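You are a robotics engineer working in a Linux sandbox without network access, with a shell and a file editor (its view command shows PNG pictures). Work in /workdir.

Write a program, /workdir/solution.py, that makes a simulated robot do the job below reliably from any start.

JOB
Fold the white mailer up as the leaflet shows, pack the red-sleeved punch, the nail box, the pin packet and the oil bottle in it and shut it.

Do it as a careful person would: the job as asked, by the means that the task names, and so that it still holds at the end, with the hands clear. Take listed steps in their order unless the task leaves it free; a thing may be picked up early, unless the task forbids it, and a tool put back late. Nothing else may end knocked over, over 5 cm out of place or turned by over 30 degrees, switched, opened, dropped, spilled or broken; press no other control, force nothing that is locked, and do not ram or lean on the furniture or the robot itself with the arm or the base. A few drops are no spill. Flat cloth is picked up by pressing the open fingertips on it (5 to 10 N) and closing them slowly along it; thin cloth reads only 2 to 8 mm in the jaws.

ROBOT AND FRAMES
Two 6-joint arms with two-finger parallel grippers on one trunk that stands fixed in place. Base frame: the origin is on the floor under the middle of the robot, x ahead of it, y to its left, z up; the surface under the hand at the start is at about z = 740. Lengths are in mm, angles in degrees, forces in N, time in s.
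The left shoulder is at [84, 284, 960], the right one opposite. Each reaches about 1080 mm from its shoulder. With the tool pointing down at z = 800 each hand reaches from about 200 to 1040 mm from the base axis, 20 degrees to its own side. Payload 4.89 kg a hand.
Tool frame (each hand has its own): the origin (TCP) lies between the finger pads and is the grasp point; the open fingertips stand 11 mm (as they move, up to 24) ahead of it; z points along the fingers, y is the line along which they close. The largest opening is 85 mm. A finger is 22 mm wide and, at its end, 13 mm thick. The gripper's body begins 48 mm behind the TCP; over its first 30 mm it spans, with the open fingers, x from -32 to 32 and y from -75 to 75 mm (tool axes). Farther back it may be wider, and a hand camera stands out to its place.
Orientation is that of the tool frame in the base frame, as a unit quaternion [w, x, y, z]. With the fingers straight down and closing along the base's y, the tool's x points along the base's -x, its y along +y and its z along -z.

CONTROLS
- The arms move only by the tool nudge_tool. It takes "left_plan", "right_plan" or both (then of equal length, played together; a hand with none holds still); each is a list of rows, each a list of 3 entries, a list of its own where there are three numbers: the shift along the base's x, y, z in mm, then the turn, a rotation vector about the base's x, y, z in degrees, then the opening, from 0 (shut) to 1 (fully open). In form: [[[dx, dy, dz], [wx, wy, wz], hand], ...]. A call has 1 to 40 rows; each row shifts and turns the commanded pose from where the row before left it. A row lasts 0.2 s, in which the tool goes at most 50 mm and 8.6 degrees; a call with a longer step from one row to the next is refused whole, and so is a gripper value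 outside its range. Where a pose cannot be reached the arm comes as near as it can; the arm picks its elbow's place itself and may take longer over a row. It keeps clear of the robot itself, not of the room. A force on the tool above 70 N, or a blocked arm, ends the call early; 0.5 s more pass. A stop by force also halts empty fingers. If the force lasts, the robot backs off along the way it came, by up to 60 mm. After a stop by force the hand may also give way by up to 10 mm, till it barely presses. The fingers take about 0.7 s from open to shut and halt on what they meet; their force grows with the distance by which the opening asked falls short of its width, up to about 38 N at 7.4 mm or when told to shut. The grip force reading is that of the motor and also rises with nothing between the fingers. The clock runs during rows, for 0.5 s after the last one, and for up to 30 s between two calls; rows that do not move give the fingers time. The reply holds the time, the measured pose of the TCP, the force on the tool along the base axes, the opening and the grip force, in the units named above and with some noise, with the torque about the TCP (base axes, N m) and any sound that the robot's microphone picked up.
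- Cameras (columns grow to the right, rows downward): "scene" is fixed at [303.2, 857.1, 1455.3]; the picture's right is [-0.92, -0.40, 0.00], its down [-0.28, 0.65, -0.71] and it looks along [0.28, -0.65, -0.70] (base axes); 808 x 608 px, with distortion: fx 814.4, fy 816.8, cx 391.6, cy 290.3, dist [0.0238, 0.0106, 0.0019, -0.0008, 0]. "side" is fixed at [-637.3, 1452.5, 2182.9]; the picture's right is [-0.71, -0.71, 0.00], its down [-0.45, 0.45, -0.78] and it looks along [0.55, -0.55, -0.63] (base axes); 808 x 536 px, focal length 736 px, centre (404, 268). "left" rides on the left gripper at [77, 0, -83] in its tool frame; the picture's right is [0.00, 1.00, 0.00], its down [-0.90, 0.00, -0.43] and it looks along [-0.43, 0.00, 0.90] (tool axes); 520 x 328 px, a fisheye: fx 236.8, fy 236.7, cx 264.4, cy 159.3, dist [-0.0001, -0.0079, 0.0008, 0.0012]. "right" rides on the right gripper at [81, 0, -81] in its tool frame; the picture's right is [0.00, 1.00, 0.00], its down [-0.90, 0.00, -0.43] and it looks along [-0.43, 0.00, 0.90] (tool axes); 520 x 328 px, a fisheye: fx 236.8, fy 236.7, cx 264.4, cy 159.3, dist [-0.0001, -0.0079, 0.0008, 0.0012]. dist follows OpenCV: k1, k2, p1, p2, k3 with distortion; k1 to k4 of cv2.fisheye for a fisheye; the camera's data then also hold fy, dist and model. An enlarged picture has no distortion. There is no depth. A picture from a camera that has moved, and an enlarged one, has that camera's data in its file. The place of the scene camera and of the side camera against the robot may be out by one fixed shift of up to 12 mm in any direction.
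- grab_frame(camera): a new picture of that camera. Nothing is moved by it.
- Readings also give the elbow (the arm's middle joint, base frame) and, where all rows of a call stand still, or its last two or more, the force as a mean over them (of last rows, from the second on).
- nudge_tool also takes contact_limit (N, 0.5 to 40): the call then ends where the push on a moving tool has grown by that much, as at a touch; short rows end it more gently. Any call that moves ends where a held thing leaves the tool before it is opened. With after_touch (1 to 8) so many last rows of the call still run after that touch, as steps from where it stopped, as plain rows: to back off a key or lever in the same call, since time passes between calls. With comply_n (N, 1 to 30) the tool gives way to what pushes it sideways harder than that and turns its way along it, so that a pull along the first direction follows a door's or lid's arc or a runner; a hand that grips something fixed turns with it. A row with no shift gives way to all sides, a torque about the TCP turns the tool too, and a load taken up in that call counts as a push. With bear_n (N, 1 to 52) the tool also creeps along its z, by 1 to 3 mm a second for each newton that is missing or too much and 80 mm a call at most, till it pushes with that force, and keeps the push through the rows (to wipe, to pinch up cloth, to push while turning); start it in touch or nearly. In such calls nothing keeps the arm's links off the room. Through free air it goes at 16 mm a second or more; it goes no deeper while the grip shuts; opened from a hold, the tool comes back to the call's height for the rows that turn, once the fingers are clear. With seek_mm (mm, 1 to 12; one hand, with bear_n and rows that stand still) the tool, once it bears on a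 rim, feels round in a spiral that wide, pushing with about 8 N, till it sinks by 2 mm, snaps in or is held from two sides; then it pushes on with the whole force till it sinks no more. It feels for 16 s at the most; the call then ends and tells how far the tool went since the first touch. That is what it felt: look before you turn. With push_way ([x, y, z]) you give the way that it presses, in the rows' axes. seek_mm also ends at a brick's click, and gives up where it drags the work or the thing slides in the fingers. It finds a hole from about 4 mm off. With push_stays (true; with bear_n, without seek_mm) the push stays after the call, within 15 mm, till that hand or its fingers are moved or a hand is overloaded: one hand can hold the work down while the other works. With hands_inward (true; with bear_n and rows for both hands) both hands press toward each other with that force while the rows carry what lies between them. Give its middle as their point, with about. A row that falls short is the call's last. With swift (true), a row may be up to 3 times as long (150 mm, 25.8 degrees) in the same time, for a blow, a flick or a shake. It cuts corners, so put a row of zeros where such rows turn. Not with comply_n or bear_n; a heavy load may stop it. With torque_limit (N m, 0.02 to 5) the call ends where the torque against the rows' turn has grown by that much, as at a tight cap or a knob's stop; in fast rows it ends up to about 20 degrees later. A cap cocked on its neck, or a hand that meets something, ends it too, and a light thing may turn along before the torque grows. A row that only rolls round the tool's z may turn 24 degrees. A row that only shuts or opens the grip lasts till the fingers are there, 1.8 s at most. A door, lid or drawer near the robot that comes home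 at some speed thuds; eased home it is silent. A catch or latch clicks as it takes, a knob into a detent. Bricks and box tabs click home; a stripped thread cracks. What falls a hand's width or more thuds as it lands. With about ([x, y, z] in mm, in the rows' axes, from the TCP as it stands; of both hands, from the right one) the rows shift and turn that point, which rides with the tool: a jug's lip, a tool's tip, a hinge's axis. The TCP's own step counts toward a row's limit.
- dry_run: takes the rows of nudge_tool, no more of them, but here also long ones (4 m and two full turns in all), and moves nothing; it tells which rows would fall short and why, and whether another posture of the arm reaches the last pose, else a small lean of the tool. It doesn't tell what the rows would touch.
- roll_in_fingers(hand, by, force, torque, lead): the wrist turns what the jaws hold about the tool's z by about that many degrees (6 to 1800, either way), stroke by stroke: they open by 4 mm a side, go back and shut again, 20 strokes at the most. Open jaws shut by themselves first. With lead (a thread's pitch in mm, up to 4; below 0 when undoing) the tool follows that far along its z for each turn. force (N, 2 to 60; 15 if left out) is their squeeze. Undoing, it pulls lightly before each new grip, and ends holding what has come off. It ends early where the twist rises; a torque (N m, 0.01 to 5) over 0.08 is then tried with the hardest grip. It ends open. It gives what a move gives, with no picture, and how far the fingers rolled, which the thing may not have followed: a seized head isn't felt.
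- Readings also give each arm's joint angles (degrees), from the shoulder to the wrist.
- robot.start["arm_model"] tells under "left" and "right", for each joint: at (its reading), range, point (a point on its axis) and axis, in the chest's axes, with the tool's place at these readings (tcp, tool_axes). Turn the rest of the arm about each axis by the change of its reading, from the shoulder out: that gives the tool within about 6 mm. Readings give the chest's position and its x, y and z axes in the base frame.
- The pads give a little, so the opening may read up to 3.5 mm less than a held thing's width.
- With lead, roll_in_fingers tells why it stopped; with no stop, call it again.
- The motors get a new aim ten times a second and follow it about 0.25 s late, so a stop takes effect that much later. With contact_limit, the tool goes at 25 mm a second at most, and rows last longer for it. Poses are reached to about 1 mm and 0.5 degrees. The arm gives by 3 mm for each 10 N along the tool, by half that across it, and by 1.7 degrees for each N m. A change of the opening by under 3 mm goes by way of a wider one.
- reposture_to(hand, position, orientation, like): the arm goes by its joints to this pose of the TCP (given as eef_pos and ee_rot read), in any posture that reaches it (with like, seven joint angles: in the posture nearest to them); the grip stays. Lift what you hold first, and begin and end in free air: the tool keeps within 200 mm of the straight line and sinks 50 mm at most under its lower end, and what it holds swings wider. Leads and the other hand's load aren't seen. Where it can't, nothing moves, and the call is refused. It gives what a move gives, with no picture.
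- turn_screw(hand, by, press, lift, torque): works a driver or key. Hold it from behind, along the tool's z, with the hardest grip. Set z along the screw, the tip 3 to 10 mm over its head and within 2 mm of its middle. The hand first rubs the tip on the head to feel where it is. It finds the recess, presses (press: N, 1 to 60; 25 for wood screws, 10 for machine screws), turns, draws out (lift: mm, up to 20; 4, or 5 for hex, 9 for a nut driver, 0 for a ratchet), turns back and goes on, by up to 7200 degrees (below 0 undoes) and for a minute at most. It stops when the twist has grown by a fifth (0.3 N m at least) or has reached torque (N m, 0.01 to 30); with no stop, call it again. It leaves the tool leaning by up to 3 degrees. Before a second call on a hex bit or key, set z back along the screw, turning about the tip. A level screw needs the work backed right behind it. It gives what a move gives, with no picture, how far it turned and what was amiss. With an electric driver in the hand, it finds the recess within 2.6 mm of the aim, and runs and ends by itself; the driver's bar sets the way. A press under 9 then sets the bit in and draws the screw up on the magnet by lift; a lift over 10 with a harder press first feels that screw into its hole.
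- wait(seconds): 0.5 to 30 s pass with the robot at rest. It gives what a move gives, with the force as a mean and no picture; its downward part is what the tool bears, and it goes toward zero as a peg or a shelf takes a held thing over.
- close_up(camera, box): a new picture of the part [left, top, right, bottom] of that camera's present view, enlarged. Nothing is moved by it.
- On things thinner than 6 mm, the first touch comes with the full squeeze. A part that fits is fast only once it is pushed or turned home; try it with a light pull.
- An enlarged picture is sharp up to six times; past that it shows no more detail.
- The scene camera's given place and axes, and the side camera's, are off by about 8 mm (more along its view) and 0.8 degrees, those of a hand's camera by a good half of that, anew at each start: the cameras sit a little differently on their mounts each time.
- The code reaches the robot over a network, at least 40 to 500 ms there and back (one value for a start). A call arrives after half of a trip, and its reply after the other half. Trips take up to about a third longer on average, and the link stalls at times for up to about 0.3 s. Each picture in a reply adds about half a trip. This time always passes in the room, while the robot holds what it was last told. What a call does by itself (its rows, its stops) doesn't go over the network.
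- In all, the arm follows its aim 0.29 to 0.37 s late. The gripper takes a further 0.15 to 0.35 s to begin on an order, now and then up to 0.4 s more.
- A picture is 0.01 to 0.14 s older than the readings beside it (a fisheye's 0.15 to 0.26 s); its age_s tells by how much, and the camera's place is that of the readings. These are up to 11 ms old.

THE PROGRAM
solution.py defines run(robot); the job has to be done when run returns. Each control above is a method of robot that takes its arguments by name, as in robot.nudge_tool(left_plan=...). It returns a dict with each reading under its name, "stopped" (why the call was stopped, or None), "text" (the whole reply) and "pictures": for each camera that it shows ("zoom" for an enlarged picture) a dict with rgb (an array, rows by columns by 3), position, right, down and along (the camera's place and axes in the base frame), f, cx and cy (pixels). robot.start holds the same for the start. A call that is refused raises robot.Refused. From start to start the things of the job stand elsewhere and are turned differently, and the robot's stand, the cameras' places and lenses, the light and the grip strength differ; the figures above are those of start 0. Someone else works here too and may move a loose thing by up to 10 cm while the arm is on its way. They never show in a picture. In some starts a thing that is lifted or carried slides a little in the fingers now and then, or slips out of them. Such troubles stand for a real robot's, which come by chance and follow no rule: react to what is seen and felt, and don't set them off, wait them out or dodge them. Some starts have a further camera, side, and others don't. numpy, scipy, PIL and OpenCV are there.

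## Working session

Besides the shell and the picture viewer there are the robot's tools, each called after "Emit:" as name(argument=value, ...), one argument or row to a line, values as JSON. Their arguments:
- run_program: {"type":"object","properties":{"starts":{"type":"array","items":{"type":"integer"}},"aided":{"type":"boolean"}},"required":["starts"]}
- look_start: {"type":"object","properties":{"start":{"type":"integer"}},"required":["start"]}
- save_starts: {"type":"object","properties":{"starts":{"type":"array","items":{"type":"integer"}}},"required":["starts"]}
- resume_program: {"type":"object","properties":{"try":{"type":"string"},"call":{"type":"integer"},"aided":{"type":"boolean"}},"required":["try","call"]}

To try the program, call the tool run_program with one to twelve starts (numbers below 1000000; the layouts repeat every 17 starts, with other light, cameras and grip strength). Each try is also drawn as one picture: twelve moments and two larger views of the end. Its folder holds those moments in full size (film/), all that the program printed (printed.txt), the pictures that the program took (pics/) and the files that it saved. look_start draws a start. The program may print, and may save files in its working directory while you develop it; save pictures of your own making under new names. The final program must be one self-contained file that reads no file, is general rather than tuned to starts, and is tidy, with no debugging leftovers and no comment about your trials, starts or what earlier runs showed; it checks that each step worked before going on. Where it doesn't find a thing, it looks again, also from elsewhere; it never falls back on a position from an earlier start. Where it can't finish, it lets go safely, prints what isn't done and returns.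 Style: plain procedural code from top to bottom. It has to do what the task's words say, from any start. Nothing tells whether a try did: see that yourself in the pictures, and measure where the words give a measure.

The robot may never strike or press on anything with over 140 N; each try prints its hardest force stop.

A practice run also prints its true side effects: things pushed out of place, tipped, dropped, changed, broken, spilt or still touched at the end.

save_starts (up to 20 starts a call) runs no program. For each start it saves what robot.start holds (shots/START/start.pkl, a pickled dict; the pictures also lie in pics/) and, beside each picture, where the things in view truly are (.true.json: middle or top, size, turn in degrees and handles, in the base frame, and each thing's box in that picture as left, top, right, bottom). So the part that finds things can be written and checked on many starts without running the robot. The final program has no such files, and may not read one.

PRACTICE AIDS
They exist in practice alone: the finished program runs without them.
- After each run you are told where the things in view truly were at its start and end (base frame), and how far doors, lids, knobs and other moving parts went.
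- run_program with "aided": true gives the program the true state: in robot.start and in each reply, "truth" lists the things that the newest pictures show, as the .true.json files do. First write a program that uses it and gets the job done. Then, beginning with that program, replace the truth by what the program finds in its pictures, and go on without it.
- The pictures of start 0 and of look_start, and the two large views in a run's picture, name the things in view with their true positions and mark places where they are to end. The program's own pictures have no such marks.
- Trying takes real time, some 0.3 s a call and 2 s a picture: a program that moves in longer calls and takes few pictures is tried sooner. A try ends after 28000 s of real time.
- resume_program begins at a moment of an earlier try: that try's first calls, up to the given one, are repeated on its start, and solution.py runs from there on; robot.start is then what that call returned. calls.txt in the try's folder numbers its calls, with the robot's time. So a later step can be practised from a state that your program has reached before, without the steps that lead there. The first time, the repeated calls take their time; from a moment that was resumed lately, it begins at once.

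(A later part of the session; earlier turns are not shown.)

```bash
cd /workdir; cat src/e_fold.py src/f_pack.py src/g_shut.py
```

```text
# ---------------------------------------------------------------- folding the tray
# Card springs back, so each crease is bent well past its place and held there for a while.

def named(part):
    return ('right ' if now.side > 0 else 'left ') + part


def angle_of(name):
    return now.box.folds.get(name, 0)


def on_wall(angle, radius, face=-CARD / 2):
    """How far out from its crease and how high a point on a wall's outer face is."""
    return radius * cos(angle) - face * sin(angle), CARD / 2 + radius * sin(angle) + face * cos(angle)


def at_slots(height, opening=26, rows=1, u=101, front_up=0):
    axes = turn((1, 0, 0), -front_up) @ leaning(45, (-1, 0, 0), (1, 0, 0))
    return at((u, 0, height), axes, opening, x=-11, rows=rows)


def pinch_slots(hand):
    """Let the fingertips' corners drop into the two slots of one side and grip the card between them."""
    move({hand: over(hand, at_slots(24, 48, u=103), 160)})
    press_at(hand, at_slots(7, 48, u=103), 5)
    bear(hand, 5, [shifted(hand, -6 * now.side * now.axes[:, 0], 4), shifted(hand, 0, 4), stay(8, 26), stay(4)])
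    check_hold(hand, 33, 41, 'the slots')


def under_front(angle):
    axes, (out, z) = leaning(35, (0, -1, 0)), on_wall(angle, 60)
    overlap = axes[:, 2] if angle < 55 else vec(0, cos(angle), -sin(angle))
    return at(vec(85, -59 - out, z) + 10 * overlap, axes, x=-11)


def under_lid(angle, away=0):
    point = vec(72, 59 + 195 * cos(angle) + 8 * sin(angle), 195 * sin(angle) - 14 * cos(angle))
    return at(point + (away, 0, 0), leaning(48, flat(22), UP), x=11)


def start_walls():
    """Lift the blank, put the other hand's fingers under a wall, lay the blank down and raise that wall."""
    holder, folder = work_on(1)
    axes = leaning(35, (0, -1, 0))
    pinch_slots(holder)
    if angle_of('front') < 15:
        move({holder: [at_slots(45, rows=4)]})
        move({folder: over(folder, at((85, -150, 25), axes, x=-11), 160) + [under_front(24)]})
        move({holder: [at_slots(28, rows=3, front_up=3), at_slots(11, rows=4, front_up=5.5), at_slots(3, rows=4, front_up=1),
                       stay(1)]})
        bear(holder, 15)
        move({folder: [under_front(a) for a in range(28, 73, 4)] + [stay(2)] + [under_front(a) for a in range(64, 23, -8)]
              + [at((85, -135, 35), axes, x=-11), at((100, -130, 110), leaning(15, (0, -1, 0)), x=-11)]})
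        now.box.folds['front'] = 31
    if angle_of('back') < 15:
        move({holder: [at_slots(55, rows=5)]})
        move({folder: [at((230, -100, 130), UPRIGHT, x=-11), at((200, 235, 130), leaning(48, flat(22), UP), x=11),
                       under_lid(10, 60), under_lid(10)]})
        move({holder: [at_slots(14, rows=6, front_up=-3), at_slots(3, rows=3), stay(1)]})
        bear(holder, 15)
        move({folder: [under_lid(a) for a in range(14, 83, 4)] + [stay(3)] + [under_lid(a) for a in range(70, 25, -6)]
              + [under_lid(25, 70), under_lid(25, 110), at((260, 130, 170), leaning(20, flat(22), UP))]})
        now.box.folds['back'] = 31
    let_go(holder, 48, 60)


def stand_back_wall(folder):
    def on_lid(angle, radius, lean=0):
        out, z = on_wall(angle, radius)
        return at((70, 59 + out, z), leaning(lean, flat(22), (-1, 0, 0)), y=-8)

    def on_back(angle, radius, u=-30):
        out, z = on_wall(angle, radius)
        return at((u, 59 + out, z), leaning(25, (0, 1, 0), (-1, 0, 0)), y=8)

    low = min(25, angle_of('back') - 5)
    move({folder: over(folder, under_lid(low, 110), 200) + [under_lid(low, 70), under_lid(low)]
          + [under_lid(a) for a in range(25, 91, 5)]
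          + [on_lid(a, 195, 1.2 * max(0, 130 - a)) for a in range(95, 136, 5)]})
    move({folder: [on_back(133, 190, 60), on_back(131, 60), on_back(140, 50), on_back(147, 50), stay(30),
                   on_back(131, 60), on_back(125, 190, 60)] + [on_lid(a, 200) for a in range(120, 89, -10)]
          + [on_lid(70, 220), on_lid(80, 290), at((70, 90, 315), pointing((-1, 0, 0)))]}, step=25)
    now.box.folds['back'] = 85


def stand_front_wall(folder):
    def on_front(angle):
        out, z = on_wall(angle, 60 if angle < 90 else 48)
        return at((-70, -59 - out, z - 12 * (angle < 90)), UPRIGHT, x=-11)

    move({folder: [at((0, -140, 300), UPRIGHT, x=-11), at((-70, -140, 20), UPRIGHT, x=-11)]
          + [on_front(a) for a in range(25, 151, 5)] + [stay(34)] + [on_front(a) for a in range(143, 59, -10)]
          + [at((0, -100, 150), UPRIGHT, x=-11)]})
    now.box.folds['front'] = 84


def stand_walls():
    """Hold the blank down by its left panel and bend the back and the front wall until they stay up."""
    holder, folder = work_on(1)
    axes = leaning(12, (-1, 0, 0))
    move({holder: over(holder, at((-205, 0, 24), axes, FULL, x=11), 190)})
    press_at(holder, at((-205, 0, 7), axes, FULL, x=11), 30)
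    if angle_of('back') < 70:
        stand_back_wall(folder)
    if angle_of('front') < 70:
        stand_front_wall(folder)
    let_go(holder, FULL)


def at_front_wall(z, opening=0, out=0, rows=1):
    """The fingers astride the front wall, which leans out by this angle."""
    lean = turn((1, 0, 0), out)
    return at(vec(-50, -59, 0) + lean @ (0, 0, z), lean @ leaning(8, (-1, 0, 0)), opening, x=11, rows=rows)


def hold_front_wall(hand, out):
    move({hand: over(hand, at_front_wall(80, 40, 4), 160)})
    feel_along(hand, [at_front_wall(45, 40, 4)])
    move({hand: [at_front_wall(30, 40, 4), at_front_wall(10, 14, out, 4), at_front_wall(7, 0, out, 4), stay(1)]})
    bear(hand, 20)
    check_hold(hand, 1.5, 6, 'the front wall')


def fold_ears(side):
    """Sweep the two ears of one side round with the shut fingers."""
    def behind_front_ear(angle, z=24):
        radius, corner = 45 if angle <= 90 else 38, 11 * np.clip((90 - angle) / 10, -1, 1) + 8 * (80 < angle < 100)
        return at((117.8 + radius * cos(angle) + 1.5 * sin(angle), -59 + radius * sin(angle) - 1.5 * cos(angle) - corner, z),
                  UPRIGHT)

    def behind_back_ear(angle):
        radius, corner = 46 if angle <= 90 else 38, 11 * np.clip((90 - angle) / 10, -1, 1) + 8 * (80 < angle < 100)
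        facing = min(angle + 15, 90)
        point = vec(104.8, 61.5, 24) + radius * flat(-angle) + 1.5 * flat(90 - angle)
        return at(point + 13 * flat(90 - facing) - corner * flat(-facing), leaning(30 - facing / 9, flat(-facing)))

    holder, folder = work_on(side)
    hold_front_wall(holder, 0)
    move({folder: over(folder, behind_front_ear(-20, 90), 160) + [behind_front_ear(a) for a in range(-20, 141, 10)]
          + [behind_front_ear(148), stay(25)] + [behind_front_ear(a) for a in range(140, 59, -20)]
          + [behind_front_ear(50, 110)]})
    now.box.folds[named('front ear')] = 72
    outward = leaning(30, (1, 0, 0))
    move({folder: [at((215, 0, 110), leaning(20, (1, 0, 0))), at((215, 95, 60), outward), at((155, 95, 24), outward)]
          + [behind_back_ear(a) for a in range(0, 151, 10)] + [stay(25)] + [behind_back_ear(a) for a in range(140, 59, -20)]
          + [at((175, 15, 40), leaning(20, (0, -1, 0))), at((200, 0, 130), UPRIGHT)]})
    now.box.folds[named('back ear')] = 72
    let_go(holder, 30)


def raise_side(side):
    """Tip the tray up, put the fingers under the side panel, set the tray down and bend the outer wall up.

    The front wall is held leaning out: that lifts its ear, which would else jam against the rising wall.
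    """
    def under(u, z, lean=55, rows=1):
        return at((u, -15, z), leaning(lean, (1, 0, 0), (-1, 0, 1)), x=11, rows=rows)

    def on_arc(angle):
        out, z = on_wall(angle, np.interp(angle, (48, 68), (105, 78)))
        return under(108.3 + out, z, np.interp(angle, (60, 90), (55, 40)))

    holder, folder = work_on(side)
    hold_front_wall(holder, 10)
    place, axes, _ = now.aim[holder]
    place = place + 5 * UP
    move({holder: [(place + 24 * UP, turn(now.axes[:, 1], -7 * side) @ axes, None, 5)],
          folder: over(folder, under(255, 50), 130) + [under(255, 22, rows=3)]})
    move({folder: [under(210, 22, rows=2)]})
    move({holder: [(place, axes, None, 6), stay(1)]})
    bear(holder, 20)
    move({folder: [on_arc(a) for a in range(15, 91, 3)]
          + [stay(8), under(160, 75, 40), under(240, 85, 30), at((245, -15, 110), pointing((-1, -1, 0)))]})
    move({holder: [at_front_wall(7, 0, -1, 5), stay(1)]})
    now.box.folds.update({named('outer'): 40, named('front ear'): 86, named('back ear'): 80})
    let_go(holder, 34)


def hold_left_wall(hand):
    def at_wall(v, z, opening=0, rows=1):
        return at((-105, v, z), leaning(10, (0, -1, 0)), opening, rows=rows)

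    move({hand: over(hand, at_wall(-15, 85, 34), 160)})
    feel_along(hand, [at_wall(-8, 50, 34)])
    move({hand: [at_wall(0, 20, 34, 2), at_wall(0, 20, rows=4), stay(2)]})
    check_hold(hand, 7, 13, 'the left wall')
    bear(hand, 20)


def hold_back_ear(hand):
    """Grip the far side's back ear and tip it down until the back wall is almost upright.

    If that wall leans out, its ear props up the double wall's top; if it leans in, its own edge does.
    """
    def at_ear(u, v, z, opening=0, tipped=0, rows=1):
        tip = turn((1, 0, 0), tipped)
        return at(vec(u, 59, 0) + tip @ (0, v - 59, z), tip @ leaning(5, (0, -1, 0)), opening, rows=rows)

    move({hand: over(hand, at_ear(-111, 15, 90, 32), 160)})
    feel_along(hand, [at_ear(-111, 30, 34, 32)])
    move({hand: [at_ear(-105.5, 30, 32, rows=6), stay(3)]})
    check_hold(hand, 1.5, 6, 'the back ear')
    move({hand: [at_ear(-105.5, 30, 32, 0, 86 - angle_of('back'), 5)]})
    bear(hand, 8)


def roll_side(side):
    """Roll the inner wall over the ears, squeeze it against the outer wall and press its tabs home.

    The hand leans far out, so that a fingertip and not the finger's side meets the panel. That finger
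    bends the wall's top just above its crease while the other one keeps the outer wall up.
    """
    def pushing(u, z, opening, lean, rows=1):
        return at((u, 0, z), leaning(lean, (1, 0, 0), (0, -1, 0)), opening, y=-opening / 2, rows=rows)

    def astride(inner, outer, z, rows=1):
        return at(((inner + outer) / 2, 0, z), UPRIGHT, outer - inner, rows=rows)

    def swung(angle):
        return astride(100 - 47 * sin(angle), 113, 62 - 47 * cos(angle))

    holder, folder = work_on(side)
    (hold_left_wall if side > 0 else hold_back_ear)(holder)
    move({folder: over(folder, pushing(270, 50, 38, 35), 200)
          + [pushing(258, 25, 38, 40, 2), pushing(208, 41, 38, 50, 4), pushing(183, 50, 38, 50, 3)]})
    move({folder: [pushing(122, 48, 38, 50, 12), pushing(113, 50, 38, 25, 6), astride(103, 141, 67, 5), stay(1)]})
    bear(folder, 25)
    if measured(folder)[0][2] < astride(103, 141, 54)[0][2]:
        raise Trouble('the finger slipped off the inner wall')
    move({folder: [astride(101, 139, 65, 2), pushing(148, 42, 55, 25, 4), pushing(111, 46, 55, 25, 6), astride(57, 113, 42, 6)]})
    move({folder: [swung(a) for a in range(65, 24, -5)] + [astride(82, 112, 17), stay(2)]})
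    now.clicks = 0
    now.box.folds.update({named(part): 89 for part in ('outer', 'top', 'inner', 'front ear', 'back ear')}, back=87)
    move({folder: [astride(90, 110, 20.5, 4), astride(96, 110, 22.5, 4), astride(100, 110, 24, 4),
                   astride(105, 105, 24, 5), stay(2)]})
    check_width(folder, 7, 13, 'the double wall')
    move({folder: [astride(105, 105, 16, 3), stay(1)]})
    above, on = (at((103, 0, z), leaning(10, (0, -1, 0)), rows=3) for z in (85, 71))
    move({folder: [astride(98, 112, 20, 5), astride(90, 120, 85, 2), above, on, stay(1)]})
    for newtons in (10, 20, 35):
        if newtons < 30 or now.clicks < 2:
            bear(folder, newtons)
    move({folder: [above]})
    let_go(holder, 14)


def carry_tray(place):
    """Take the tray by its front wall to another place, just clear of the table."""
    holder, other = work_on(1)
    park(other)
    hold_front_wall(holder, 5)
    move({holder: [at_front_wall(19, 0, 8, 3)]})
    set_frame(place, -90)
    move({holder: [at_front_wall(19, 0, 8, 3), at_front_wall(7, 0, 5, 3), stay(1)]}, step=15, swing=3)
    let_go(holder, 34)


# ---------------------------------------------------------------- picking and packing

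SPOTS = {'punch': (0, -24), 'nail box': (-32, 21), 'pin packet': (26, 26), 'oil bottle': (42, 21)}


def grip_point(name, thing):
    """Where the fingertips go: on the punch at the inner end of its sleeve, on the others at the middle."""
    x, y, _ = thing.centre + 17 * (name == 'punch') * thing.way
    return vec(x, y, TABLE + (13 if name == 'punch' else 8))


def best_grip(hand, name, lean, field):
    thing = now.things[name]
    poses = [tip_at(grip_point(name, thing), leaning(lean, s * thing.way), thing.size[1] + 24) for s in (1, -1)]
    costs = [pose_cost(hand, field, *pose[:3]) + abs(posture(hand, *pose[:2])[1]) / 100 for pose in poses]
    return poses[np.argmin(costs)][1], min(costs)


def pick(hand, name, lean):
    """Look at a thing from just above it and grip it. Tells whether its way points to the camera's side."""
    for _ in range(4):
        before = now.things[name]
        axes = best_grip(hand, name, lean, obstacles(without=name))[0]
        hover = tip_at(grip_point(name, before) + 130 * UP, pointing(axes[:, 0]), FULL)
        move({hand: over(hand, hover, 320) + [stay(3)]})
        thing = now.things[name] = spot_thing(name, [snap(hand)], before.centre) or find_thing(name, [])
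        if np.linalg.norm(thing.centre - before.centre) < 20 and abs(thing.way @ before.way) > cos(15):
            break
    else:
        raise Trouble(f'the {name} was not seen clearly')
    forward = np.sign(thing.way @ axes[:, 0])
    point, axes, across = grip_point(name, thing), leaning(lean, forward * thing.way), thing.size[1]
    move({hand: [tip_at(point + (thing.size[2] + 12) * UP, axes, across + 24, 3)]})
    feel_along(hand, [tip_at(point, axes, across + 24)], 8)
    move({hand: [tip_at(point, axes, across - 2, 3), stay(3, 0), stay(1)]})
    check_hold(hand, across - 7, across + 4, f'the {name}')
    return forward


def carry_thing(hand, name, goal):
    """Carry what is held to a pose, at that pose's height and by the freest of a few ways."""
    (start, _, _), (end, axes, _, _), field = now.aim[hand], goal, obstacles(without=name)
    lift = [shifted(hand, 15 * UP, 2), (vec(*start[:2], end[2]), None, 0, 2)]
    ways = [lift + [(vec(x, y, end[2]), turned, 0, 1), (end, axes, 0, 1)]
            for x in (start[0], end[0], 480, 560) for y in (start[1], end[1]) for turned in (None, axes)]

    def cost(way):
        poses = interpolate(hand, way, 35, 8)
        return path_cost(pose_cost(hand, field, *map(np.array, zip(*poses)))) + len(poses) / 20

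    move({hand: min(ways, key=cost)}, step=35)


def set_down(hand, goal, opening, slide=None):
    """Lower what is held until it touches, slide it along if so asked, and open the fingers there."""
    touched = move({hand: [goal[:2] + (0, 1)]}, contact_limit=6)
    if slide is not None:
        move({hand: [shifted(hand, 2 * touched * UP)]})
        move({hand: [shifted(hand, slide)]}, contact_limit=6)
    now.held.clear()
    move({hand: [shifted(hand, UP), stay(4, opening), shifted(hand, 30 * UP, 3)]})


def shift_thing(name, centre, way):
    pick('left', name, 0)
    thing, field = now.things[name], obstacles(without=name)
    point, across = vec(*centre[:2], TABLE + 8), thing.size[1]
    axes = min((pointing(way), pointing(-way)), key=lambda axes: abs(posture('left', point, axes)[1])
               + 100 * pose_cost('left', field, *tip_at(point, axes, across + 24)[:3]))
    carry_thing('left', name, tip_at(point + 40 * UP, axes, across))
    move({'left': [tip_at(point + 12 * UP, axes, across)[:2] + (0, 2)]})
    set_down('left', tip_at(point, axes, across), across + 16)
    thing.centre, thing.way = vec(*centre[:2], thing.centre[2]), way


def in_tray(name, forward, z, du=0):
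    """The pose that holds a thing at this height over its place in the tray."""
    work_on(1)
    axes = pointing((1, 0, 0)) if name == 'punch' else leaning(18, (0, -1, 0))
    off_middle = -10 * forward * (name in ('punch', 'oil bottle')) * unit(axes[:, 0] * (1, 1, 0))
    return at(vec(*SPOTS[name], z) + (du, 0, 0) + off_middle, axes, now.things[name].size[1])[:2] + (0, 1)


def put_in(hand, name, forward):
    """Lower a thing into the tray. The pin packet is slid along to make room for the bottle."""
    slide = -32 * now.axes[:, 0] if name == 'pin packet' else None
    move({hand: [in_tray(name, forward, 100, 250 if hand == 'right' else -250), in_tray(name, forward, 100)]}, step=35)
    set_down(hand, in_tray(name, forward, 18 if name == 'punch' else 12.5), now.things[name].size[1] + 7, slide)
    if name == 'punch':
        move({hand: [at((-10 * forward, v, z), leaning(lean, (0, -1, 0), (1, 0, 0)), rows=rows) for v, z, lean, rows in
                     ((-24, 60, 0, 1), (-15, 60, 12, 3), (22, 55, 25, 2), (22, 18, 25, 3), (-4, 17, 12, 8),
                      (-4, 17, 12, 2), (5, 18, 15, 2), (0, 130, 15, 2))]})
    else:
        move({hand: [shifted(hand, 90 * UP, 2)]})
    move({hand: [at((190 if hand == 'right' else -190, -40, 180), now.axes.T @ now.aim[hand][1], 40)]})


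def is_in_tray(name, views):
    """Whether the thing's colour, for the white bottle that of its nozzle, shows between the tray's walls."""
    points = grid(np.arange(-98, 99, 2), np.arange(-56, 57, 2), [15]) @ now.axes.T + now.origin
    colour, least = ('green', 5) if name == 'oil bottle' else (THINGS[name][0], 80)
    return max(lookup(getattr(view, colour), project(view, points)).sum() for view in views) >= least


def fetch(name):
    hand = 'right' if name == 'punch' else 'left'
    forward = pick(hand, name, 0 if name == 'punch' else 18)
    carry_thing(hand, name, in_tray(name, forward, 100, 250 if hand == 'right' else -250))
    put_in(hand, name, forward)


def pack(name):
    for _ in range(5):
        attempt(fetch, name)
        if is_in_tray(name, look_at_mailer()):
            del now.things[name]
            return
    raise Trouble(f'the {name} could not be packed')


# ---------------------------------------------------------------- shutting the lid
# Here the lid's lean is counted from the upright toward the front wall.

def lid_way(lean):
    return vec(0, -sin(lean), cos(lean))


def on_lid(lean, reach):
    return vec(0, 61, 62.5) + reach * lid_way(lean)


def on_tuck(lean, bent, reach, u, face=0):
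    return on_lid(lean, 115) + reach * lid_way(lean + bent) + face * lid_way(lean + bent + 90) + (u, 0, 0)


def fold_wings():
    """Grip both wings from above, turn them in and lower the lid until they are between the side walls."""
    def at_wing(side, lean, bent, opening=0, away=0, rows=1):
        work_on(side)
        outward = vec(cos(bent), 0, 0) + sin(bent) * lid_way(lean + 90)
        axes = pointing(outward, -lid_way(lean) * cos(12) - outward * sin(12))
        return at(on_lid(lean, 76) + (96.8, 0, 0) + 26 * outward - away * axes[:, 2], axes, opening, rows=rows)

    def both(*poses):
        move({hand: [at_wing(side, *pose) for pose in poses] for hand, side in zip(HANDS, (-1, 1))})

    lean = angle_of('back') + angle_of('lid') - 88
    bent = {side: angle_of(name) for side, name in ((-1, 'left wing'), (1, 'right wing'))}
    sides = dict(zip(HANDS, (-1, 1)))
    move({hand: over(hand, at_wing(side, lean, bent[side], 36, 60), 240)
          + [at_wing(side, lean, bent[side], 36, rows=3), at_wing(side, lean, bent[side], rows=4), stay(2)]
          for hand, side in sides.items()})
    for hand in HANDS:
        check_hold(hand, 1.5, 6, 'its wing')
    both(*[(0, a) for a in range(6, 97, 6) if a > min(bent.values())])
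    both(*[(a, 95 if a < 40 else 92) for a in range(4, 57, 4)], (56, 92, 0, 0, 10))
    now.held.clear()
    both((56, 90, 24, 0, 3), (50, 90, 24, 70, 3), (20, 60, 24, 110))
    now.box.folds.update({'lid': 34, 'left wing': 86, 'right wing': 86})
    for hand, side in sides.items():
        work_on(side)
        move({hand: [at((210, -50, 250), UPRIGHT, 24)]})


def back_up(hand):
    """Stand the open fingers behind the back wall, so that the light box cannot slide away."""
    z = unit((0.3, -0.72, -1))
    axes = pointing(np.cross(np.cross(z, (0, -1, 0)), z), z)
    move({hand: [at((-270, -20, 200), UPRIGHT, 76)]
          + [at(point, axes, 76, x=11, rows=rows) for point, rows in
             (((-240, 110, 120), 1), ((15, 100, 80), 1), ((15, 80, 42), 3), ((15, 62.5, 42), 4))] + [stay(1)]})


def crease_tuck(hand, lean):
    """Grip the tuck from the side and bend it in."""
    def at_tuck(lean, bent, opening=0, away=0, rows=1):
        way = lid_way(lean + bent)
        axes = pointing(way, vec(-cos(22), 0, 0) + sin(22) * way)
        return at(on_tuck(lean, bent, 46, 74) - away * axes[:, 2], axes, opening, rows=rows)

    aside = leaning(50, (1, 0.7, 0), (0, -1, 0))
    move({hand: [at((230, 20, 230), aside, 76), at_tuck(lean, 0, 76, 60), at_tuck(lean, 0, 76, rows=3),
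                 at_tuck(lean, 0, rows=7), stay(2)]})
    check_hold(hand, 1.5, 6, 'the tuck')
    move({hand: [at_tuck(35 + a / 10, a) for a in range(5, 71, 5)]
          + [at_tuck(43.5, 85, rows=4), at_tuck(44.7, 97, rows=4), stay(3), at_tuck(38, 50, rows=8)]})
    now.held.clear()
    move({hand: [at_tuck(38, 50, 24, rows=3), at_tuck(38, 50, 24, 60, 2), at((200, -50, 220), aside, 46)]})
    now.box.folds['tuck'] = 50


def shut_lid():
    """Crease the tuck, steer it behind the front wall with one finger and press the lid down."""
    def finger(point, lean=20, opening=46, which=1, rows=1):
        axes = leaning(lean, (0, -1, 0), (1, 0, 0))
        return at(point, axes, opening, y=which * opening / 2 * np.sign(-axes[1, 1]), rows=rows)

    def behind_tuck(bent, above=0, rows=1):
        return finger(on_tuck(33 + 0.22 * (bent - 45), bent, 38, 35, -1.5) + above * UP, rows=rows)

    fence, folder = work_on(-1)
    back_up(fence)
    if angle_of('tuck') < 30:
        crease_tuck(folder, angle_of('lid') + angle_of('back') - 86.5)
    move({folder: [finger((150, -70, 195)), behind_tuck(45, 25), behind_tuck(45, rows=3)]
          + [behind_tuck(a) for a in range(50, 116, 5)]
          + [stay(1), finger((35, -47, 82), rows=6), finger((35, -49, 70), rows=5), stay(1)]})
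    resync(fence)
    move({folder: [finger((35, -6, 85), 0, 72, -1, 6), stay(1)],
          fence: [shifted(fence, now.axes @ (0, 25, 10), 3), shifted(fence, now.axes @ (100, 40, 100), 3)]})
    move({folder: [finger((35, -6, 66), 0, 72, -1, 8), stay(1)]})
    bear(folder, 12, [stay(15)])
    move({folder: [shifted(folder, 15 * UP, 5), shifted(folder, 100 * UP, 2)], fence: [at((-220, 20, 200), UPRIGHT, 76)]})
    now.box.folds.update(back=91, lid=87, tuck=92)
```

Emit:
run_program(
  starts=[10,15,27,32,20,22],
  aided=true,
)

```text
start 10: the program ran to its end; ended at 980 s after 338 calls; force stops 0; side effects: none; picture: runs/085_start10/film.png
truly, at the start (base frame, mm): white mailer middle [650.0, -16.0, 743.0], turned -44.0 degrees; red-sleeved punch middle [500.0, -309.0, 762.0], turned 8.0 degrees; white mailer inside top [653.0, -13.0, 745.0], turned -44.0 degrees; nail box middle [463.0, 291.0, 751.0], turned 98.0 degrees; pin packet middle [528.0, 397.0, 749.0], turned -179.0 degrees; oil bottle middle [644.0, 333.0, 749.0], turned -32.0 degrees; white mailer right front ear middle [682.0, -171.0, 745.0], turned to -0.0 degrees (shut 90.0, open 0.0); white mailer right wall top middle [774.0, -137.0, 744.0], turned to -0.5 degrees (shut 90.0, open 0.0); white mailer right inner wall middle [798.0, -160.0, 743.0], turned to -0.1 degrees (shut 90.0, open 0.0); white mailer right outer wall middle [750.0, -113.0, 744.0], turned to -1.5 degrees (shut 90.0, open 0.0); white mailer front wall middle [588.0, -80.0, 743.0], turned to 0.1 degrees (shut 90.0, open 0.0); punch rest middle [500.0, -308.0, 745.0], turned 8.0 degrees; white mailer right back ear middle [805.0, -44.0, 745.0], turned to -0.3 degrees (shut 90.0, open 0.0);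 leaflet middle [844.0, 379.0, 873.0], turned -91.0 degrees; white mailer left lid wing middle [689.0, 195.0, 742.0], turned to -0.0 degrees (shut 90.0, open 0.0); white mailer back wall middle [713.0, 48.0, 743.0], turned to 0.2 degrees (shut 90.0, open 0.0)
truly, at the end (base frame, mm): white mailer middle [515.0, 144.0, 741.0], turned -90.0 degrees; red-sleeved punch middle [500.0, -309.0, 762.0], turned 8.0 degrees; white mailer inside top [519.0, 144.0, 743.0], turned -90.0 degrees; nail box middle [429.0, 373.0, 751.0], turned -120.0 degrees; pin packet middle [580.0, 435.0, 749.0], turned 119.0 degrees; oil bottle middle [644.0, 333.0, 749.0], turned -32.0 degrees; white mailer left lid wing middle [604.0, 263.0, 857.0], turned to 0.7 degrees (shut 90.0, open 0.0); white mailer left inner wall middle [515.0, 325.0, 807.0], turned to 1.1 degrees (shut 90.0, open 0.0); white mailer right lid wing middle [603.0, 24.0, 857.0], turned to 0.6 degrees (shut 90.0, open 0.0); white mailer left wall top middle [515.0, 301.0, 784.0], turned to 1.0 degrees (shut 90.0, open 0.0); white mailer tuck flap middle [624.0, 144.0, 938.0], turned to 1.0 degrees (shut 90.0, open 0.0); white mailer right inner wall middle [514.0, -43.0, 776.0], turned to 60.6 degrees (shut 90.0, open 0.0); white mailer left front ear middle [479.0, 250.0, 773.0], turned to 87.2 degrees (shut 90.0, open 0.0); white mailer right front ear middle [478.0, 31.0, 773.0], turned to 71.3 degrees (shut 90.0, open 0.0); white mailer left outer wall middle [515.0, 275.0, 762.0], turned to 41.1 degrees (shut 90.0, open 0.0); white mailer left back ear middle [556.0, 254.0, 776.0], turned to 78.7 degrees (shut 90.0, open 0.0)
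truly, parts that move: white mailer right front ear turns from 90 (shut) to 0 (open) degrees: -0 at the start, -0 to -0 on the way, -0 at the end; white mailer right wall top turns from 90 (shut) to 0 (open) degrees: -0.5 at the start, -0.5 to -0.5 on the way, -0.5 at the end; white mailer right inner wall turns from 90 (shut) to 0 (open) degrees: -0.1 at the start, -0.1 to -0.1 on the way, -0.1 at the end; white mailer right outer wall turns from 90 (shut) to 0 (open) degrees: -1.5 at the start, -1.5 to -1.5 on the way, -1.5 at the end; white mailer front wall turns from 90 (shut) to 0 (open) degrees: 0.1 at the start, 0.1 to 0.1 on the way, 0.1 at the end; white mailer right back ear turns from 90 (shut) to 0 (open) degrees: -0.3 at the start, -0.3 to -0.3 on the way, -0.3 at the end; white mailer left lid wing turns from 90 (shut) to 0 (open) degrees: -0 at the start, -0 to -0 on the way, -0 at the end; white mailer back wall turns from 90 (shut) to 0 (open) degrees: 0.2 at the start, 0.2 to 0.2 on the way, 0.2 at the end
slide_blank_off: the left hand lost its hold
Stopped because not folded far enough: right outer. Not done: folding the mailer, packing the punch, packing the nail box, packing the pin packet, packing the oil bottle, shutting the lid.

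start 15: the program ran to its end; ended at 305 s after 127 calls; force stops 0; side effects: none; picture: runs/085_start15/film.png
truly, at the start (base frame, mm): white mailer middle [673.0, -43.0, 743.0], turned -116.0 degrees; red-sleeved punch middle [755.0, -332.0, 762.0], turned 172.0 degrees; white mailer inside top [676.0, -45.0, 745.0], turned -116.0 degrees; nail box middle [452.0, 122.0, 751.0], turned -111.0 degrees; pin packet middle [527.0, 29.0, 749.0], turned 101.0 degrees; oil bottle middle [641.0, 225.0, 749.0], turned 2.0 degrees; leaflet middle [861.0, 334.0, 873.0], turned -89.0 degrees; white mailer right inner wall middle [581.0, -228.0, 743.0], turned to -0.0 degrees (shut 90.0, open 0.0); white mailer left inner wall middle [764.0, 142.0, 744.0], turned to 0.9 degrees (shut 90.0, open 0.0); white mailer right wall top middle [596.0, -198.0, 743.0], turned to -0.1 degrees (shut 90.0, open 0.0); white mailer left wall top middle [750.0, 112.0, 743.0], turned to -0.0 degrees (shut 90.0, open 0.0); white mailer left front ear middle [652.0, 114.0, 742.0], turned to 0.3 degrees (shut 90.0, open 0.0); white mailer right outer wall middle [611.0, -168.0, 743.0], turned to -0.0 degrees (shut 90.0, open 0.0); white mailer left outer wall middle [734.0, 82.0, 743.0], turned to -0.0 degrees (shut 90.0, open 0.0); white mailer right back ear middle [693.0, -200.0, 745.0], turned to -0.0 degrees (shut 90.0, open 0.0); white mailer right front ear middle [536.0, -121.0, 742.0], turned to 0.1 degrees (shut 90.0, open 0.0)
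truly, at the end (base frame, mm): white mailer middle [699.0, -13.0, 745.0], turned -77.0 degrees; red-sleeved punch middle [755.0, -336.0, 762.0], turned 175.0 degrees; white mailer inside top [703.0, -12.0, 746.0], turned -77.0 degrees; nail box middle [452.0, 122.0, 751.0], turned -111.0 degrees; pin packet middle [493.0, 36.0, 749.0], turned 74.0 degrees; oil bottle middle [599.0, 205.0, 749.0], turned -29.0 degrees; white mailer left inner wall middle [654.0, 188.0, 759.0], turned to 1.5 degrees (shut 90.0, open 0.0); white mailer left front ear middle [584.0, 96.0, 748.0], turned to 0.3 degrees (shut 90.0, open 0.0); white mailer left wall top middle [661.0, 156.0, 754.0], turned to 1.8 degrees (shut 90.0, open 0.0); white mailer right front ear middle [641.0, -160.0, 742.0], turned to 1.4 degrees (shut 90.0, open 0.0); white mailer left outer wall middle [669.0, 123.0, 750.0], turned to 3.9 degrees (shut 90.0, open 0.0); white mailer front wall middle [612.0, -32.0, 745.0], turned to 0.6 degrees (shut 90.0, open 0.0); white mailer right outer wall middle [729.0, -148.0, 742.0], turned to 1.0 degrees (shut 90.0, open 0.0); white mailer right wall top middle [737.0, -181.0, 742.0], turned to 1.2 degrees (shut 90.0, open 0.0); white mailer right inner wall middle [744.0, -214.0, 743.0], turned to 1.2 degrees (shut 90.0, open 0.0)
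truly, parts that move: white mailer right inner wall turns from 90 (shut) to 0 (open) degrees: -0 at the start, -0 to -0 on the way, -0 at the end; white mailer left inner wall turns from 90 (shut) to 0 (open) degrees: 0.9 at the start, 0.9 to 0.9 on the way, 0.9 at the end; white mailer right wall top turns from 90 (shut) to 0 (open) degrees: -0.1 at the start, -0.1 to -0.1 on the way, -0.1 at the end; white mailer left wall top turns from 90 (shut) to 0 (open) degrees: -0 at the start, -0 to -0 on the way, -0 at the end; white mailer left front ear turns from 90 (shut) to 0 (open) degrees: 0.3 at the start, 0.3 to 0.3 on the way, 0.3 at the end; white mailer right outer wall turns from 90 (shut) to 0 (open) degrees: -0 at the start, -0 to -0 on the way, -0 at the end; white mailer left outer wall turns from 90 (shut) to 0 (open) degrees: -0 at the start, -0 to -0 on the way, -0 at the end; white mailer right back ear turns from 90 (shut) to 0 (open) degrees: -0 at the start, -0 to -0 on the way, -0 at the end
Stopped because the oil bottle was not found. Not done: folding the mailer, packing the punch, packing the nail box, packing the pin packet, packing the oil bottle, shutting the lid.

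start 27: the program ran to its end; ended at 960 s after 312 calls; force stops 0; side effects: none; picture: runs/085_start27/film.png
truly, at the start (base frame, mm): white mailer middle [650.0, -16.0, 743.0], turned -44.0 degrees; red-sleeved punch middle [500.0, -309.0, 762.0], turned 8.0 degrees; white mailer inside top [653.0, -13.0, 745.0], turned -44.0 degrees; nail box middle [463.0, 291.0, 751.0], turned 98.0 degrees; pin packet middle [528.0, 397.0, 749.0], turned -179.0 degrees; oil bottle middle [644.0, 333.0, 749.0], turned -32.0 degrees; leaflet middle [844.0, 379.0, 873.0], turned -91.0 degrees; white mailer front wall middle [588.0, -80.0, 743.0], turned to 0.1 degrees (shut 90.0, open 0.0); white mailer right front ear middle [682.0, -171.0, 745.0], turned to -0.0 degrees (shut 90.0, open 0.0); white mailer left lid wing middle [689.0, 195.0, 742.0], turned to -0.0 degrees (shut 90.0, open 0.0); white mailer left front ear middle [495.0, 12.0, 742.0], turned to 0.9 degrees (shut 90.0, open 0.0); punch rest middle [500.0, -308.0, 745.0], turned 8.0 degrees; white mailer right outer wall middle [749.0, -113.0, 744.0], turned to -1.5 degrees (shut 90.0, open 0.0); white mailer left back ear middle [618.0, 139.0, 742.0], turned to 0.7 degrees (shut 90.0, open 0.0); white mailer left outer wall middle [550.0, 81.0, 742.0], turned to 0.8 degrees (shut 90.0, open 0.0); white mailer right wall top middle [774.0, -137.0, 744.0], turned to -0.5 degrees (shut 90.0, open 0.0)
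truly, at the end (base frame, mm): white mailer middle [511.0, 132.0, 741.0], turned -91.0 degrees; red-sleeved punch middle [500.0, -309.0, 762.0], turned 8.0 degrees; white mailer inside top [515.0, 132.0, 743.0], turned -91.0 degrees; nail box middle [414.0, 361.0, 751.0], turned 150.0 degrees; pin packet middle [566.0, 434.0, 749.0], turned 120.0 degrees; oil bottle middle [644.0, 333.0, 749.0], turned -32.0 degrees; white mailer left inner wall middle [512.0, 257.0, 827.0], turned to 31.3 degrees (shut 90.0, open 0.0); white mailer right lid wing middle [563.0, 26.0, 856.0], turned to 67.0 degrees (shut 90.0, open 0.0); white mailer left lid wing middle [589.0, 251.0, 858.0], turned to -5.8 degrees (shut 90.0, open 0.0); white mailer tuck flap middle [579.0, 132.0, 941.0], turned to 0.9 degrees (shut 90.0, open 0.0); white mailer right inner wall middle [509.0, -57.0, 797.0], turned to -0.2 degrees (shut 90.0, open 0.0); white mailer left wall top middle [512.0, 272.0, 798.0], turned to 27.4 degrees (shut 90.0, open 0.0); white mailer right wall top middle [509.0, -30.0, 778.0], turned to 1.0 degrees (shut 90.0, open 0.0); white mailer left front ear middle [466.0, 239.0, 779.0], turned to 87.0 degrees (shut 90.0, open 0.0); white mailer right front ear middle [463.0, 27.0, 779.0], turned to 88.9 degrees (shut 90.0, open 0.0); white mailer left outer wall middle [512.0, 256.0, 768.0], turned to 59.7 degrees (shut 90.0, open 0.0)
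truly, parts that move: white mailer front wall turns from 90 (shut) to 0 (open) degrees: 0.1 at the start, 0.1 to 0.1 on the way, 0.1 at the end; white mailer right front ear turns from 90 (shut) to 0 (open) degrees: -0 at the start, -0 to -0 on the way, -0 at the end; white mailer left lid wing turns from 90 (shut) to 0 (open) degrees: -0 at the start, -0 to -0 on the way, -0 at the end; white mailer left front ear turns from 90 (shut) to 0 (open) degrees: 0.9 at the start, 0.9 to 0.9 on the way, 0.9 at the end; white mailer right outer wall turns from 90 (shut) to 0 (open) degrees: -1.5 at the start, -1.5 to -1.5 on the way, -1.5 at the end; white mailer left back ear turns from 90 (shut) to 0 (open) degrees: 0.7 at the start, 0.7 to 0.7 on the way, 0.7 at the end; white mailer left outer wall turns from 90 (shut) to 0 (open) degrees: 0.8 at the start, 0.8 to 0.8 on the way, 0.8 at the end; white mailer right wall top turns from 90 (shut) to 0 (open) degrees: -0.5 at the start, -0.5 to -0.5 on the way, -0.5 at the end
roll_side: the right hand met something in its way
roll_side: the right hand met something in its way
roll_side: the finger slipped off the inner wall
roll_side: the left hand missed the double wall
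Stopped because not folded far enough: left outer. Not done: folding the mailer, packing the punch, packing the nail box, packing the pin packet, packing the oil bottle, shutting the lid.

start 32: the program ran to its end; ended at 375 s after 154 calls; force stops 0; side effects: none; picture: runs/085_start32/film.png
truly, at the start (base frame, mm): white mailer middle [673.0, -43.0, 743.0], turned -116.0 degrees; red-sleeved punch middle [755.0, -332.0, 762.0], turned 172.0 degrees; white mailer inside top [676.0, -45.0, 745.0], turned -116.0 degrees; nail box middle [452.0, 122.0, 751.0], turned -111.0 degrees; pin packet middle [527.0, 29.0, 749.0], turned 101.0 degrees; oil bottle middle [641.0, 225.0, 749.0], turned 1.0 degrees; leaflet middle [861.0, 334.0, 873.0], turned -89.0 degrees; white mailer right inner wall middle [581.0, -228.0, 743.0], turned to -0.0 degrees (shut 90.0, open 0.0); white mailer right wall top middle [596.0, -198.0, 743.0], turned to -0.1 degrees (shut 90.0, open 0.0); white mailer right front ear middle [535.0, -122.0, 742.0], turned to 0.1 degrees (shut 90.0, open 0.0); white mailer right outer wall middle [611.0, -168.0, 743.0], turned to -0.0 degrees (shut 90.0, open 0.0); white mailer left inner wall middle [764.0, 141.0, 744.0], turned to 0.8 degrees (shut 90.0, open 0.0); white mailer right back ear middle [693.0, -200.0, 745.0], turned to -0.0 degrees (shut 90.0, open 0.0); white mailer left front ear middle [652.0, 113.0, 742.0], turned to 0.3 degrees (shut 90.0, open 0.0); white mailer left wall top middle [750.0, 112.0, 743.0], turned to -0.0 degrees (shut 90.0, open 0.0); white mailer front wall middle [593.0, -4.0, 742.0], turned to 1.5 degrees (shut 90.0, open 0.0)
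truly, at the end (base frame, mm): white mailer middle [578.0, -56.0, 751.0], turned -87.0 degrees; red-sleeved punch middle [755.0, -334.0, 762.0], turned 173.0 degrees; white mailer inside top [582.0, -56.0, 752.0], turned -87.0 degrees; nail box middle [445.0, 125.0, 751.0], turned -122.0 degrees; pin packet middle [453.0, 54.0, 749.0], turned 70.0 degrees; oil bottle middle [555.0, 147.0, 749.0], turned -7.0 degrees; white mailer left inner wall middle [566.0, 149.0, 760.0], turned to -1.0 degrees (shut 90.0, open 0.0); white mailer right front ear middle [498.0, -192.0, 748.0], turned to 1.3 degrees (shut 90.0, open 0.0); white mailer left wall top middle [568.0, 116.0, 759.0], turned to -0.9 degrees (shut 90.0, open 0.0); white mailer left front ear middle [482.0, 69.0, 760.0], turned to -0.7 degrees (shut 90.0, open 0.0); leaflet middle [685.0, 364.0, 873.0], turned -103.0 degrees; white mailer left outer wall middle [570.0, 82.0, 758.0], turned to -0.0 degrees (shut 90.0, open 0.0); white mailer right outer wall middle [586.0, -195.0, 745.0], turned to 0.9 degrees (shut 90.0, open 0.0); white mailer right wall top middle [588.0, -229.0, 743.0], turned to 1.3 degrees (shut 90.0, open 0.0); white mailer front wall middle [489.0, -62.0, 754.0], turned to 1.2 degrees (shut 90.0, open 0.0); white mailer right inner wall middle [590.0, -262.0, 744.0], turned to 1.2 degrees (shut 90.0, open 0.0)
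truly, parts that move: white mailer right inner wall turns from 90 (shut) to 0 (open) degrees: -0 at the start, -0 to -0 on the way, -0 at the end; white mailer right wall top turns from 90 (shut) to 0 (open) degrees: -0.1 at the start, -0.1 to -0.1 on the way, -0.1 at the end; white mailer right front ear turns from 90 (shut) to 0 (open) degrees: 0.1 at the start, 0.1 to 0.1 on the way, 0.1 at the end; white mailer right outer wall turns from 90 (shut) to 0 (open) degrees: -0 at the start, -0 to -0 on the way, -0 at the end; white mailer left inner wall turns from 90 (shut) to 0 (open) degrees: 0.8 at the start, 0.8 to 0.8 on the way, 0.8 at the end; white mailer right back ear turns from 90 (shut) to 0 (open) degrees: -0 at the start, -0 to -0 on the way, -0 at the end; white mailer left front ear turns from 90 (shut) to 0 (open) degrees: 0.3 at the start, 0.3 to 0.3 on the way, 0.3 at the end; white mailer left wall top turns from 90 (shut) to 0 (open) degrees: -0 at the start, -0 to -0 on the way, -0 at the end
Stopped because the oil bottle was not found. Not done: folding the mailer, packing the punch, packing the nail box, packing the pin packet, packing the oil bottle, shutting the lid.

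start 20: the program ran to its end; ended at 771 s after 263 calls; force stops 0; side effects: none; picture: runs/085_start20/film.png
truly, at the start (base frame, mm): white mailer middle [609.0, -106.0, 741.0], turned 57.0 degrees; red-sleeved punch middle [500.0, -408.0, 762.0], turned 121.0 degrees; white mailer inside top [606.0, -104.0, 743.0], turned 57.0 degrees; nail box middle [612.0, 369.0, 751.0], turned -141.0 degrees; pin packet middle [507.0, 263.0, 749.0], turned -53.0 degrees; oil bottle middle [622.0, 265.0, 749.0], turned -92.0 degrees; white mailer left outer wall middle [534.0, -223.0, 741.0], turned to -0.0 degrees (shut 90.0, open 0.0); white mailer left wall top middle [516.0, -251.0, 741.0], turned to 0.0 degrees (shut 90.0, open 0.0); white mailer left front ear middle [612.0, -264.0, 741.0], turned to -0.0 degrees (shut 90.0, open 0.0); white mailer left inner wall middle [498.0, -279.0, 741.0], turned to 0.0 degrees (shut 90.0, open 0.0); white mailer left back ear middle [464.0, -168.0, 741.0], turned to 0.0 degrees (shut 90.0, open 0.0); white mailer front wall middle [684.0, -154.0, 741.0], turned to 0.0 degrees (shut 90.0, open 0.0); punch rest middle [499.0, -409.0, 745.0], turned 121.0 degrees; white mailer back wall middle [534.0, -57.0, 741.0], turned to -0.0 degrees (shut 90.0, open 0.0); white mailer left lid wing middle [395.0, -110.0, 741.0], turned to 0.0 degrees (shut 90.0, open 0.0); white mailer right lid wing middle [524.0, 91.0, 741.0], turned to 0.0 degrees (shut 90.0, open 0.0)
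truly, at the end (base frame, mm): white mailer middle [595.0, 29.0, 741.0], turned -93.0 degrees; red-sleeved punch middle [559.0, 27.0, 759.0], turned -91.0 degrees; white mailer inside top [599.0, 29.0, 743.0], turned -93.0 degrees; nail box middle [615.0, 92.0, 754.0], turned 177.0 degrees; pin packet middle [620.0, 42.0, 752.0], turned -7.0 degrees; oil bottle middle [612.0, -12.0, 752.0], turned -2.0 degrees; white mailer right wall top middle [590.0, -76.0, 803.0], turned to 89.7 degrees (shut 90.0, open 0.0); white mailer left wall top middle [600.0, 134.0, 803.0], turned to 88.5 degrees (shut 90.0, open 0.0); white mailer left front ear middle [565.0, 136.0, 773.0], turned to 89.5 degrees (shut 90.0, open 0.0); white mailer right lid wing middle [590.0, -68.0, 778.0], turned to 89.0 degrees (shut 90.0, open 0.0); white mailer right front ear middle [555.0, -74.0, 773.0], turned to 89.5 degrees (shut 90.0, open 0.0); white mailer right outer wall middle [590.0, -79.0, 772.0], turned to 89.5 degrees (shut 90.0, open 0.0); white mailer left lid wing middle [600.0, 126.0, 778.0], turned to 89.0 degrees (shut 90.0, open 0.0); white mailer right inner wall middle [590.0, -72.0, 773.0], turned to 89.7 degrees (shut 90.0, open 0.0); white mailer left outer wall middle [601.0, 138.0, 772.0], turned to 89.5 degrees (shut 90.0, open 0.0); white mailer left inner wall middle [600.0, 130.0, 773.0], turned to 90.9 degrees (shut 90.0, open 0.0)
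truly, parts that move: white mailer left outer wall turns from 90 (shut) to 0 (open) degrees: -0 at the start, -0 to -0 on the way, 0 at the end; white mailer left wall top turns from 90 (shut) to 0 (open) degrees: 0 at the start, 0 to 0 on the way, -0 at the end; white mailer left front ear turns from 90 (shut) to 0 (open) degrees: -0 at the start, -0 to -0 on the way, 0 at the end; white mailer left inner wall turns from 90 (shut) to 0 (open) degrees: 0 at the start, 0 to 0 on the way, -0 at the end; white mailer left back ear turns from 90 (shut) to 0 (open) degrees: 0 at the start, 0 to 0 on the way, 0 at the end; white mailer front wall turns from 90 (shut) to 0 (open) degrees: 0 at the start, 0 to 0 on the way, 0 at the end; white mailer back wall turns from 90 (shut) to 0 (open) degrees: -0 at the start, -0 to -0 on the way, 0 at the end; white mailer left lid wing turns from 90 (shut) to 0 (open) degrees: 0 at the start, 0 to 0 on the way, 0 at the end
The mailer is folded, packed and shut.

start 22: the program ran to its end; ended at 878 s after 279 calls; force stops 0; side effects: none; picture: runs/085_start22/film.png
truly, at the start (base frame, mm): white mailer middle [765.0, -58.0, 741.0], turned 18.0 degrees; red-sleeved punch middle [647.0, -373.0, 762.0], turned -21.0 degrees; white mailer inside top [764.0, -54.0, 743.0], turned 18.0 degrees; nail box middle [509.0, 238.0, 751.0], turned 95.0 degrees; pin packet middle [745.0, 347.0, 749.0], turned -129.0 degrees; oil bottle middle [661.0, 384.0, 749.0], turned 90.0 degrees; punch rest middle [648.0, -372.0, 745.0], turned -21.0 degrees; white mailer left front ear middle [668.0, -183.0, 741.0], turned to -0.0 degrees (shut 90.0, open 0.0); white mailer front wall middle [793.0, -142.0, 741.0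], turned to 0.0 degrees (shut 90.0, open 0.0); white mailer left outer wall middle [633.0, -102.0, 741.0], turned to -0.0 degrees (shut 90.0, open 0.0); white mailer tuck flap middle [682.0, 191.0, 741.0], turned to -0.0 degrees (shut 90.0, open 0.0); white mailer left wall top middle [601.0, -112.0, 741.0], turned to 0.0 degrees (shut 90.0, open 0.0); white mailer left inner wall middle [569.0, -123.0, 741.0], turned to 0.0 degrees (shut 90.0, open 0.0); white mailer left lid wing middle [595.0, 74.0, 741.0], turned to 0.0 degrees (shut 90.0, open 0.0); white mailer right front ear middle [917.0, -100.0, 741.0], turned to -0.0 degrees (shut 90.0, open 0.0); white mailer lid middle [709.0, 111.0, 741.0], turned to -0.0 degrees (shut 90.0, open 0.0)
truly, at the end (base frame, mm): white mailer middle [593.0, 27.0, 741.0], turned -92.0 degrees; red-sleeved punch middle [554.0, 32.0, 758.0], turned 88.0 degrees; white mailer inside top [597.0, 27.0, 743.0], turned -92.0 degrees; nail box middle [608.0, 92.0, 754.0], turned 178.0 degrees; pin packet middle [616.0, 41.0, 752.0], turned 175.0 degrees; oil bottle middle [607.0, -15.0, 752.0], turned -2.0 degrees; white mailer left wall top middle [596.0, 132.0, 803.0], turned to 90.2 degrees (shut 90.0, open 0.0); white mailer right wall top middle [590.0, -78.0, 803.0], turned to 85.3 degrees (shut 90.0, open 0.0); white mailer left front ear middle [561.0, 133.0, 773.0], turned to 89.5 degrees (shut 90.0, open 0.0); white mailer left lid wing middle [596.0, 124.0, 778.0], turned to 89.0 degrees (shut 90.0, open 0.0); white mailer right front ear middle [554.0, -77.0, 773.0], turned to 89.5 degrees (shut 90.0, open 0.0); white mailer left outer wall middle [596.0, 136.0, 772.0], turned to 89.5 degrees (shut 90.0, open 0.0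); white mailer right lid wing middle [590.0, -70.0, 778.0], turned to 89.0 degrees (shut 90.0, open 0.0); white mailer right outer wall middle [590.0, -81.0, 772.0], turned to 89.6 degrees (shut 90.0, open 0.0); white mailer left inner wall middle [596.0, 128.0, 772.0], turned to 89.1 degrees (shut 90.0, open 0.0); white mailer right inner wall middle [590.0, -74.0, 773.0], turned to 94.0 degrees (shut 90.0, open 0.0)
truly, parts that move: white mailer left front ear turns from 90 (shut) to 0 (open) degrees: -0 at the start, -0 to -0 on the way, -0 at the end; white mailer front wall turns from 90 (shut) to 0 (open) degrees: 0 at the start, 0 to 0 on the way, 0 at the end; white mailer left outer wall turns from 90 (shut) to 0 (open) degrees: -0 at the start, -0 to -0 on the way, -0 at the end; white mailer tuck flap turns from 90 (shut) to 0 (open) degrees: -0 at the start, -0 to -0 on the way, -0 at the end; white mailer left wall top turns from 90 (shut) to 0 (open) degrees: 0 at the start, 0 to 0 on the way, 0 at the end; white mailer left inner wall turns from 90 (shut) to 0 (open) degrees: 0 at the start, 0 to 0 on the way, 0 at the end; white mailer left lid wing turns from 90 (shut) to 0 (open) degrees: 0 at the start, 0 to 0 on the way, 0 at the end; white mailer right front ear turns from 90 (shut) to 0 (open) degrees: -0 at the start, -0 to -0 on the way, -0 at the end
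fetch: the right hand lost its hold
The mailer is folded, packed and shut.
```

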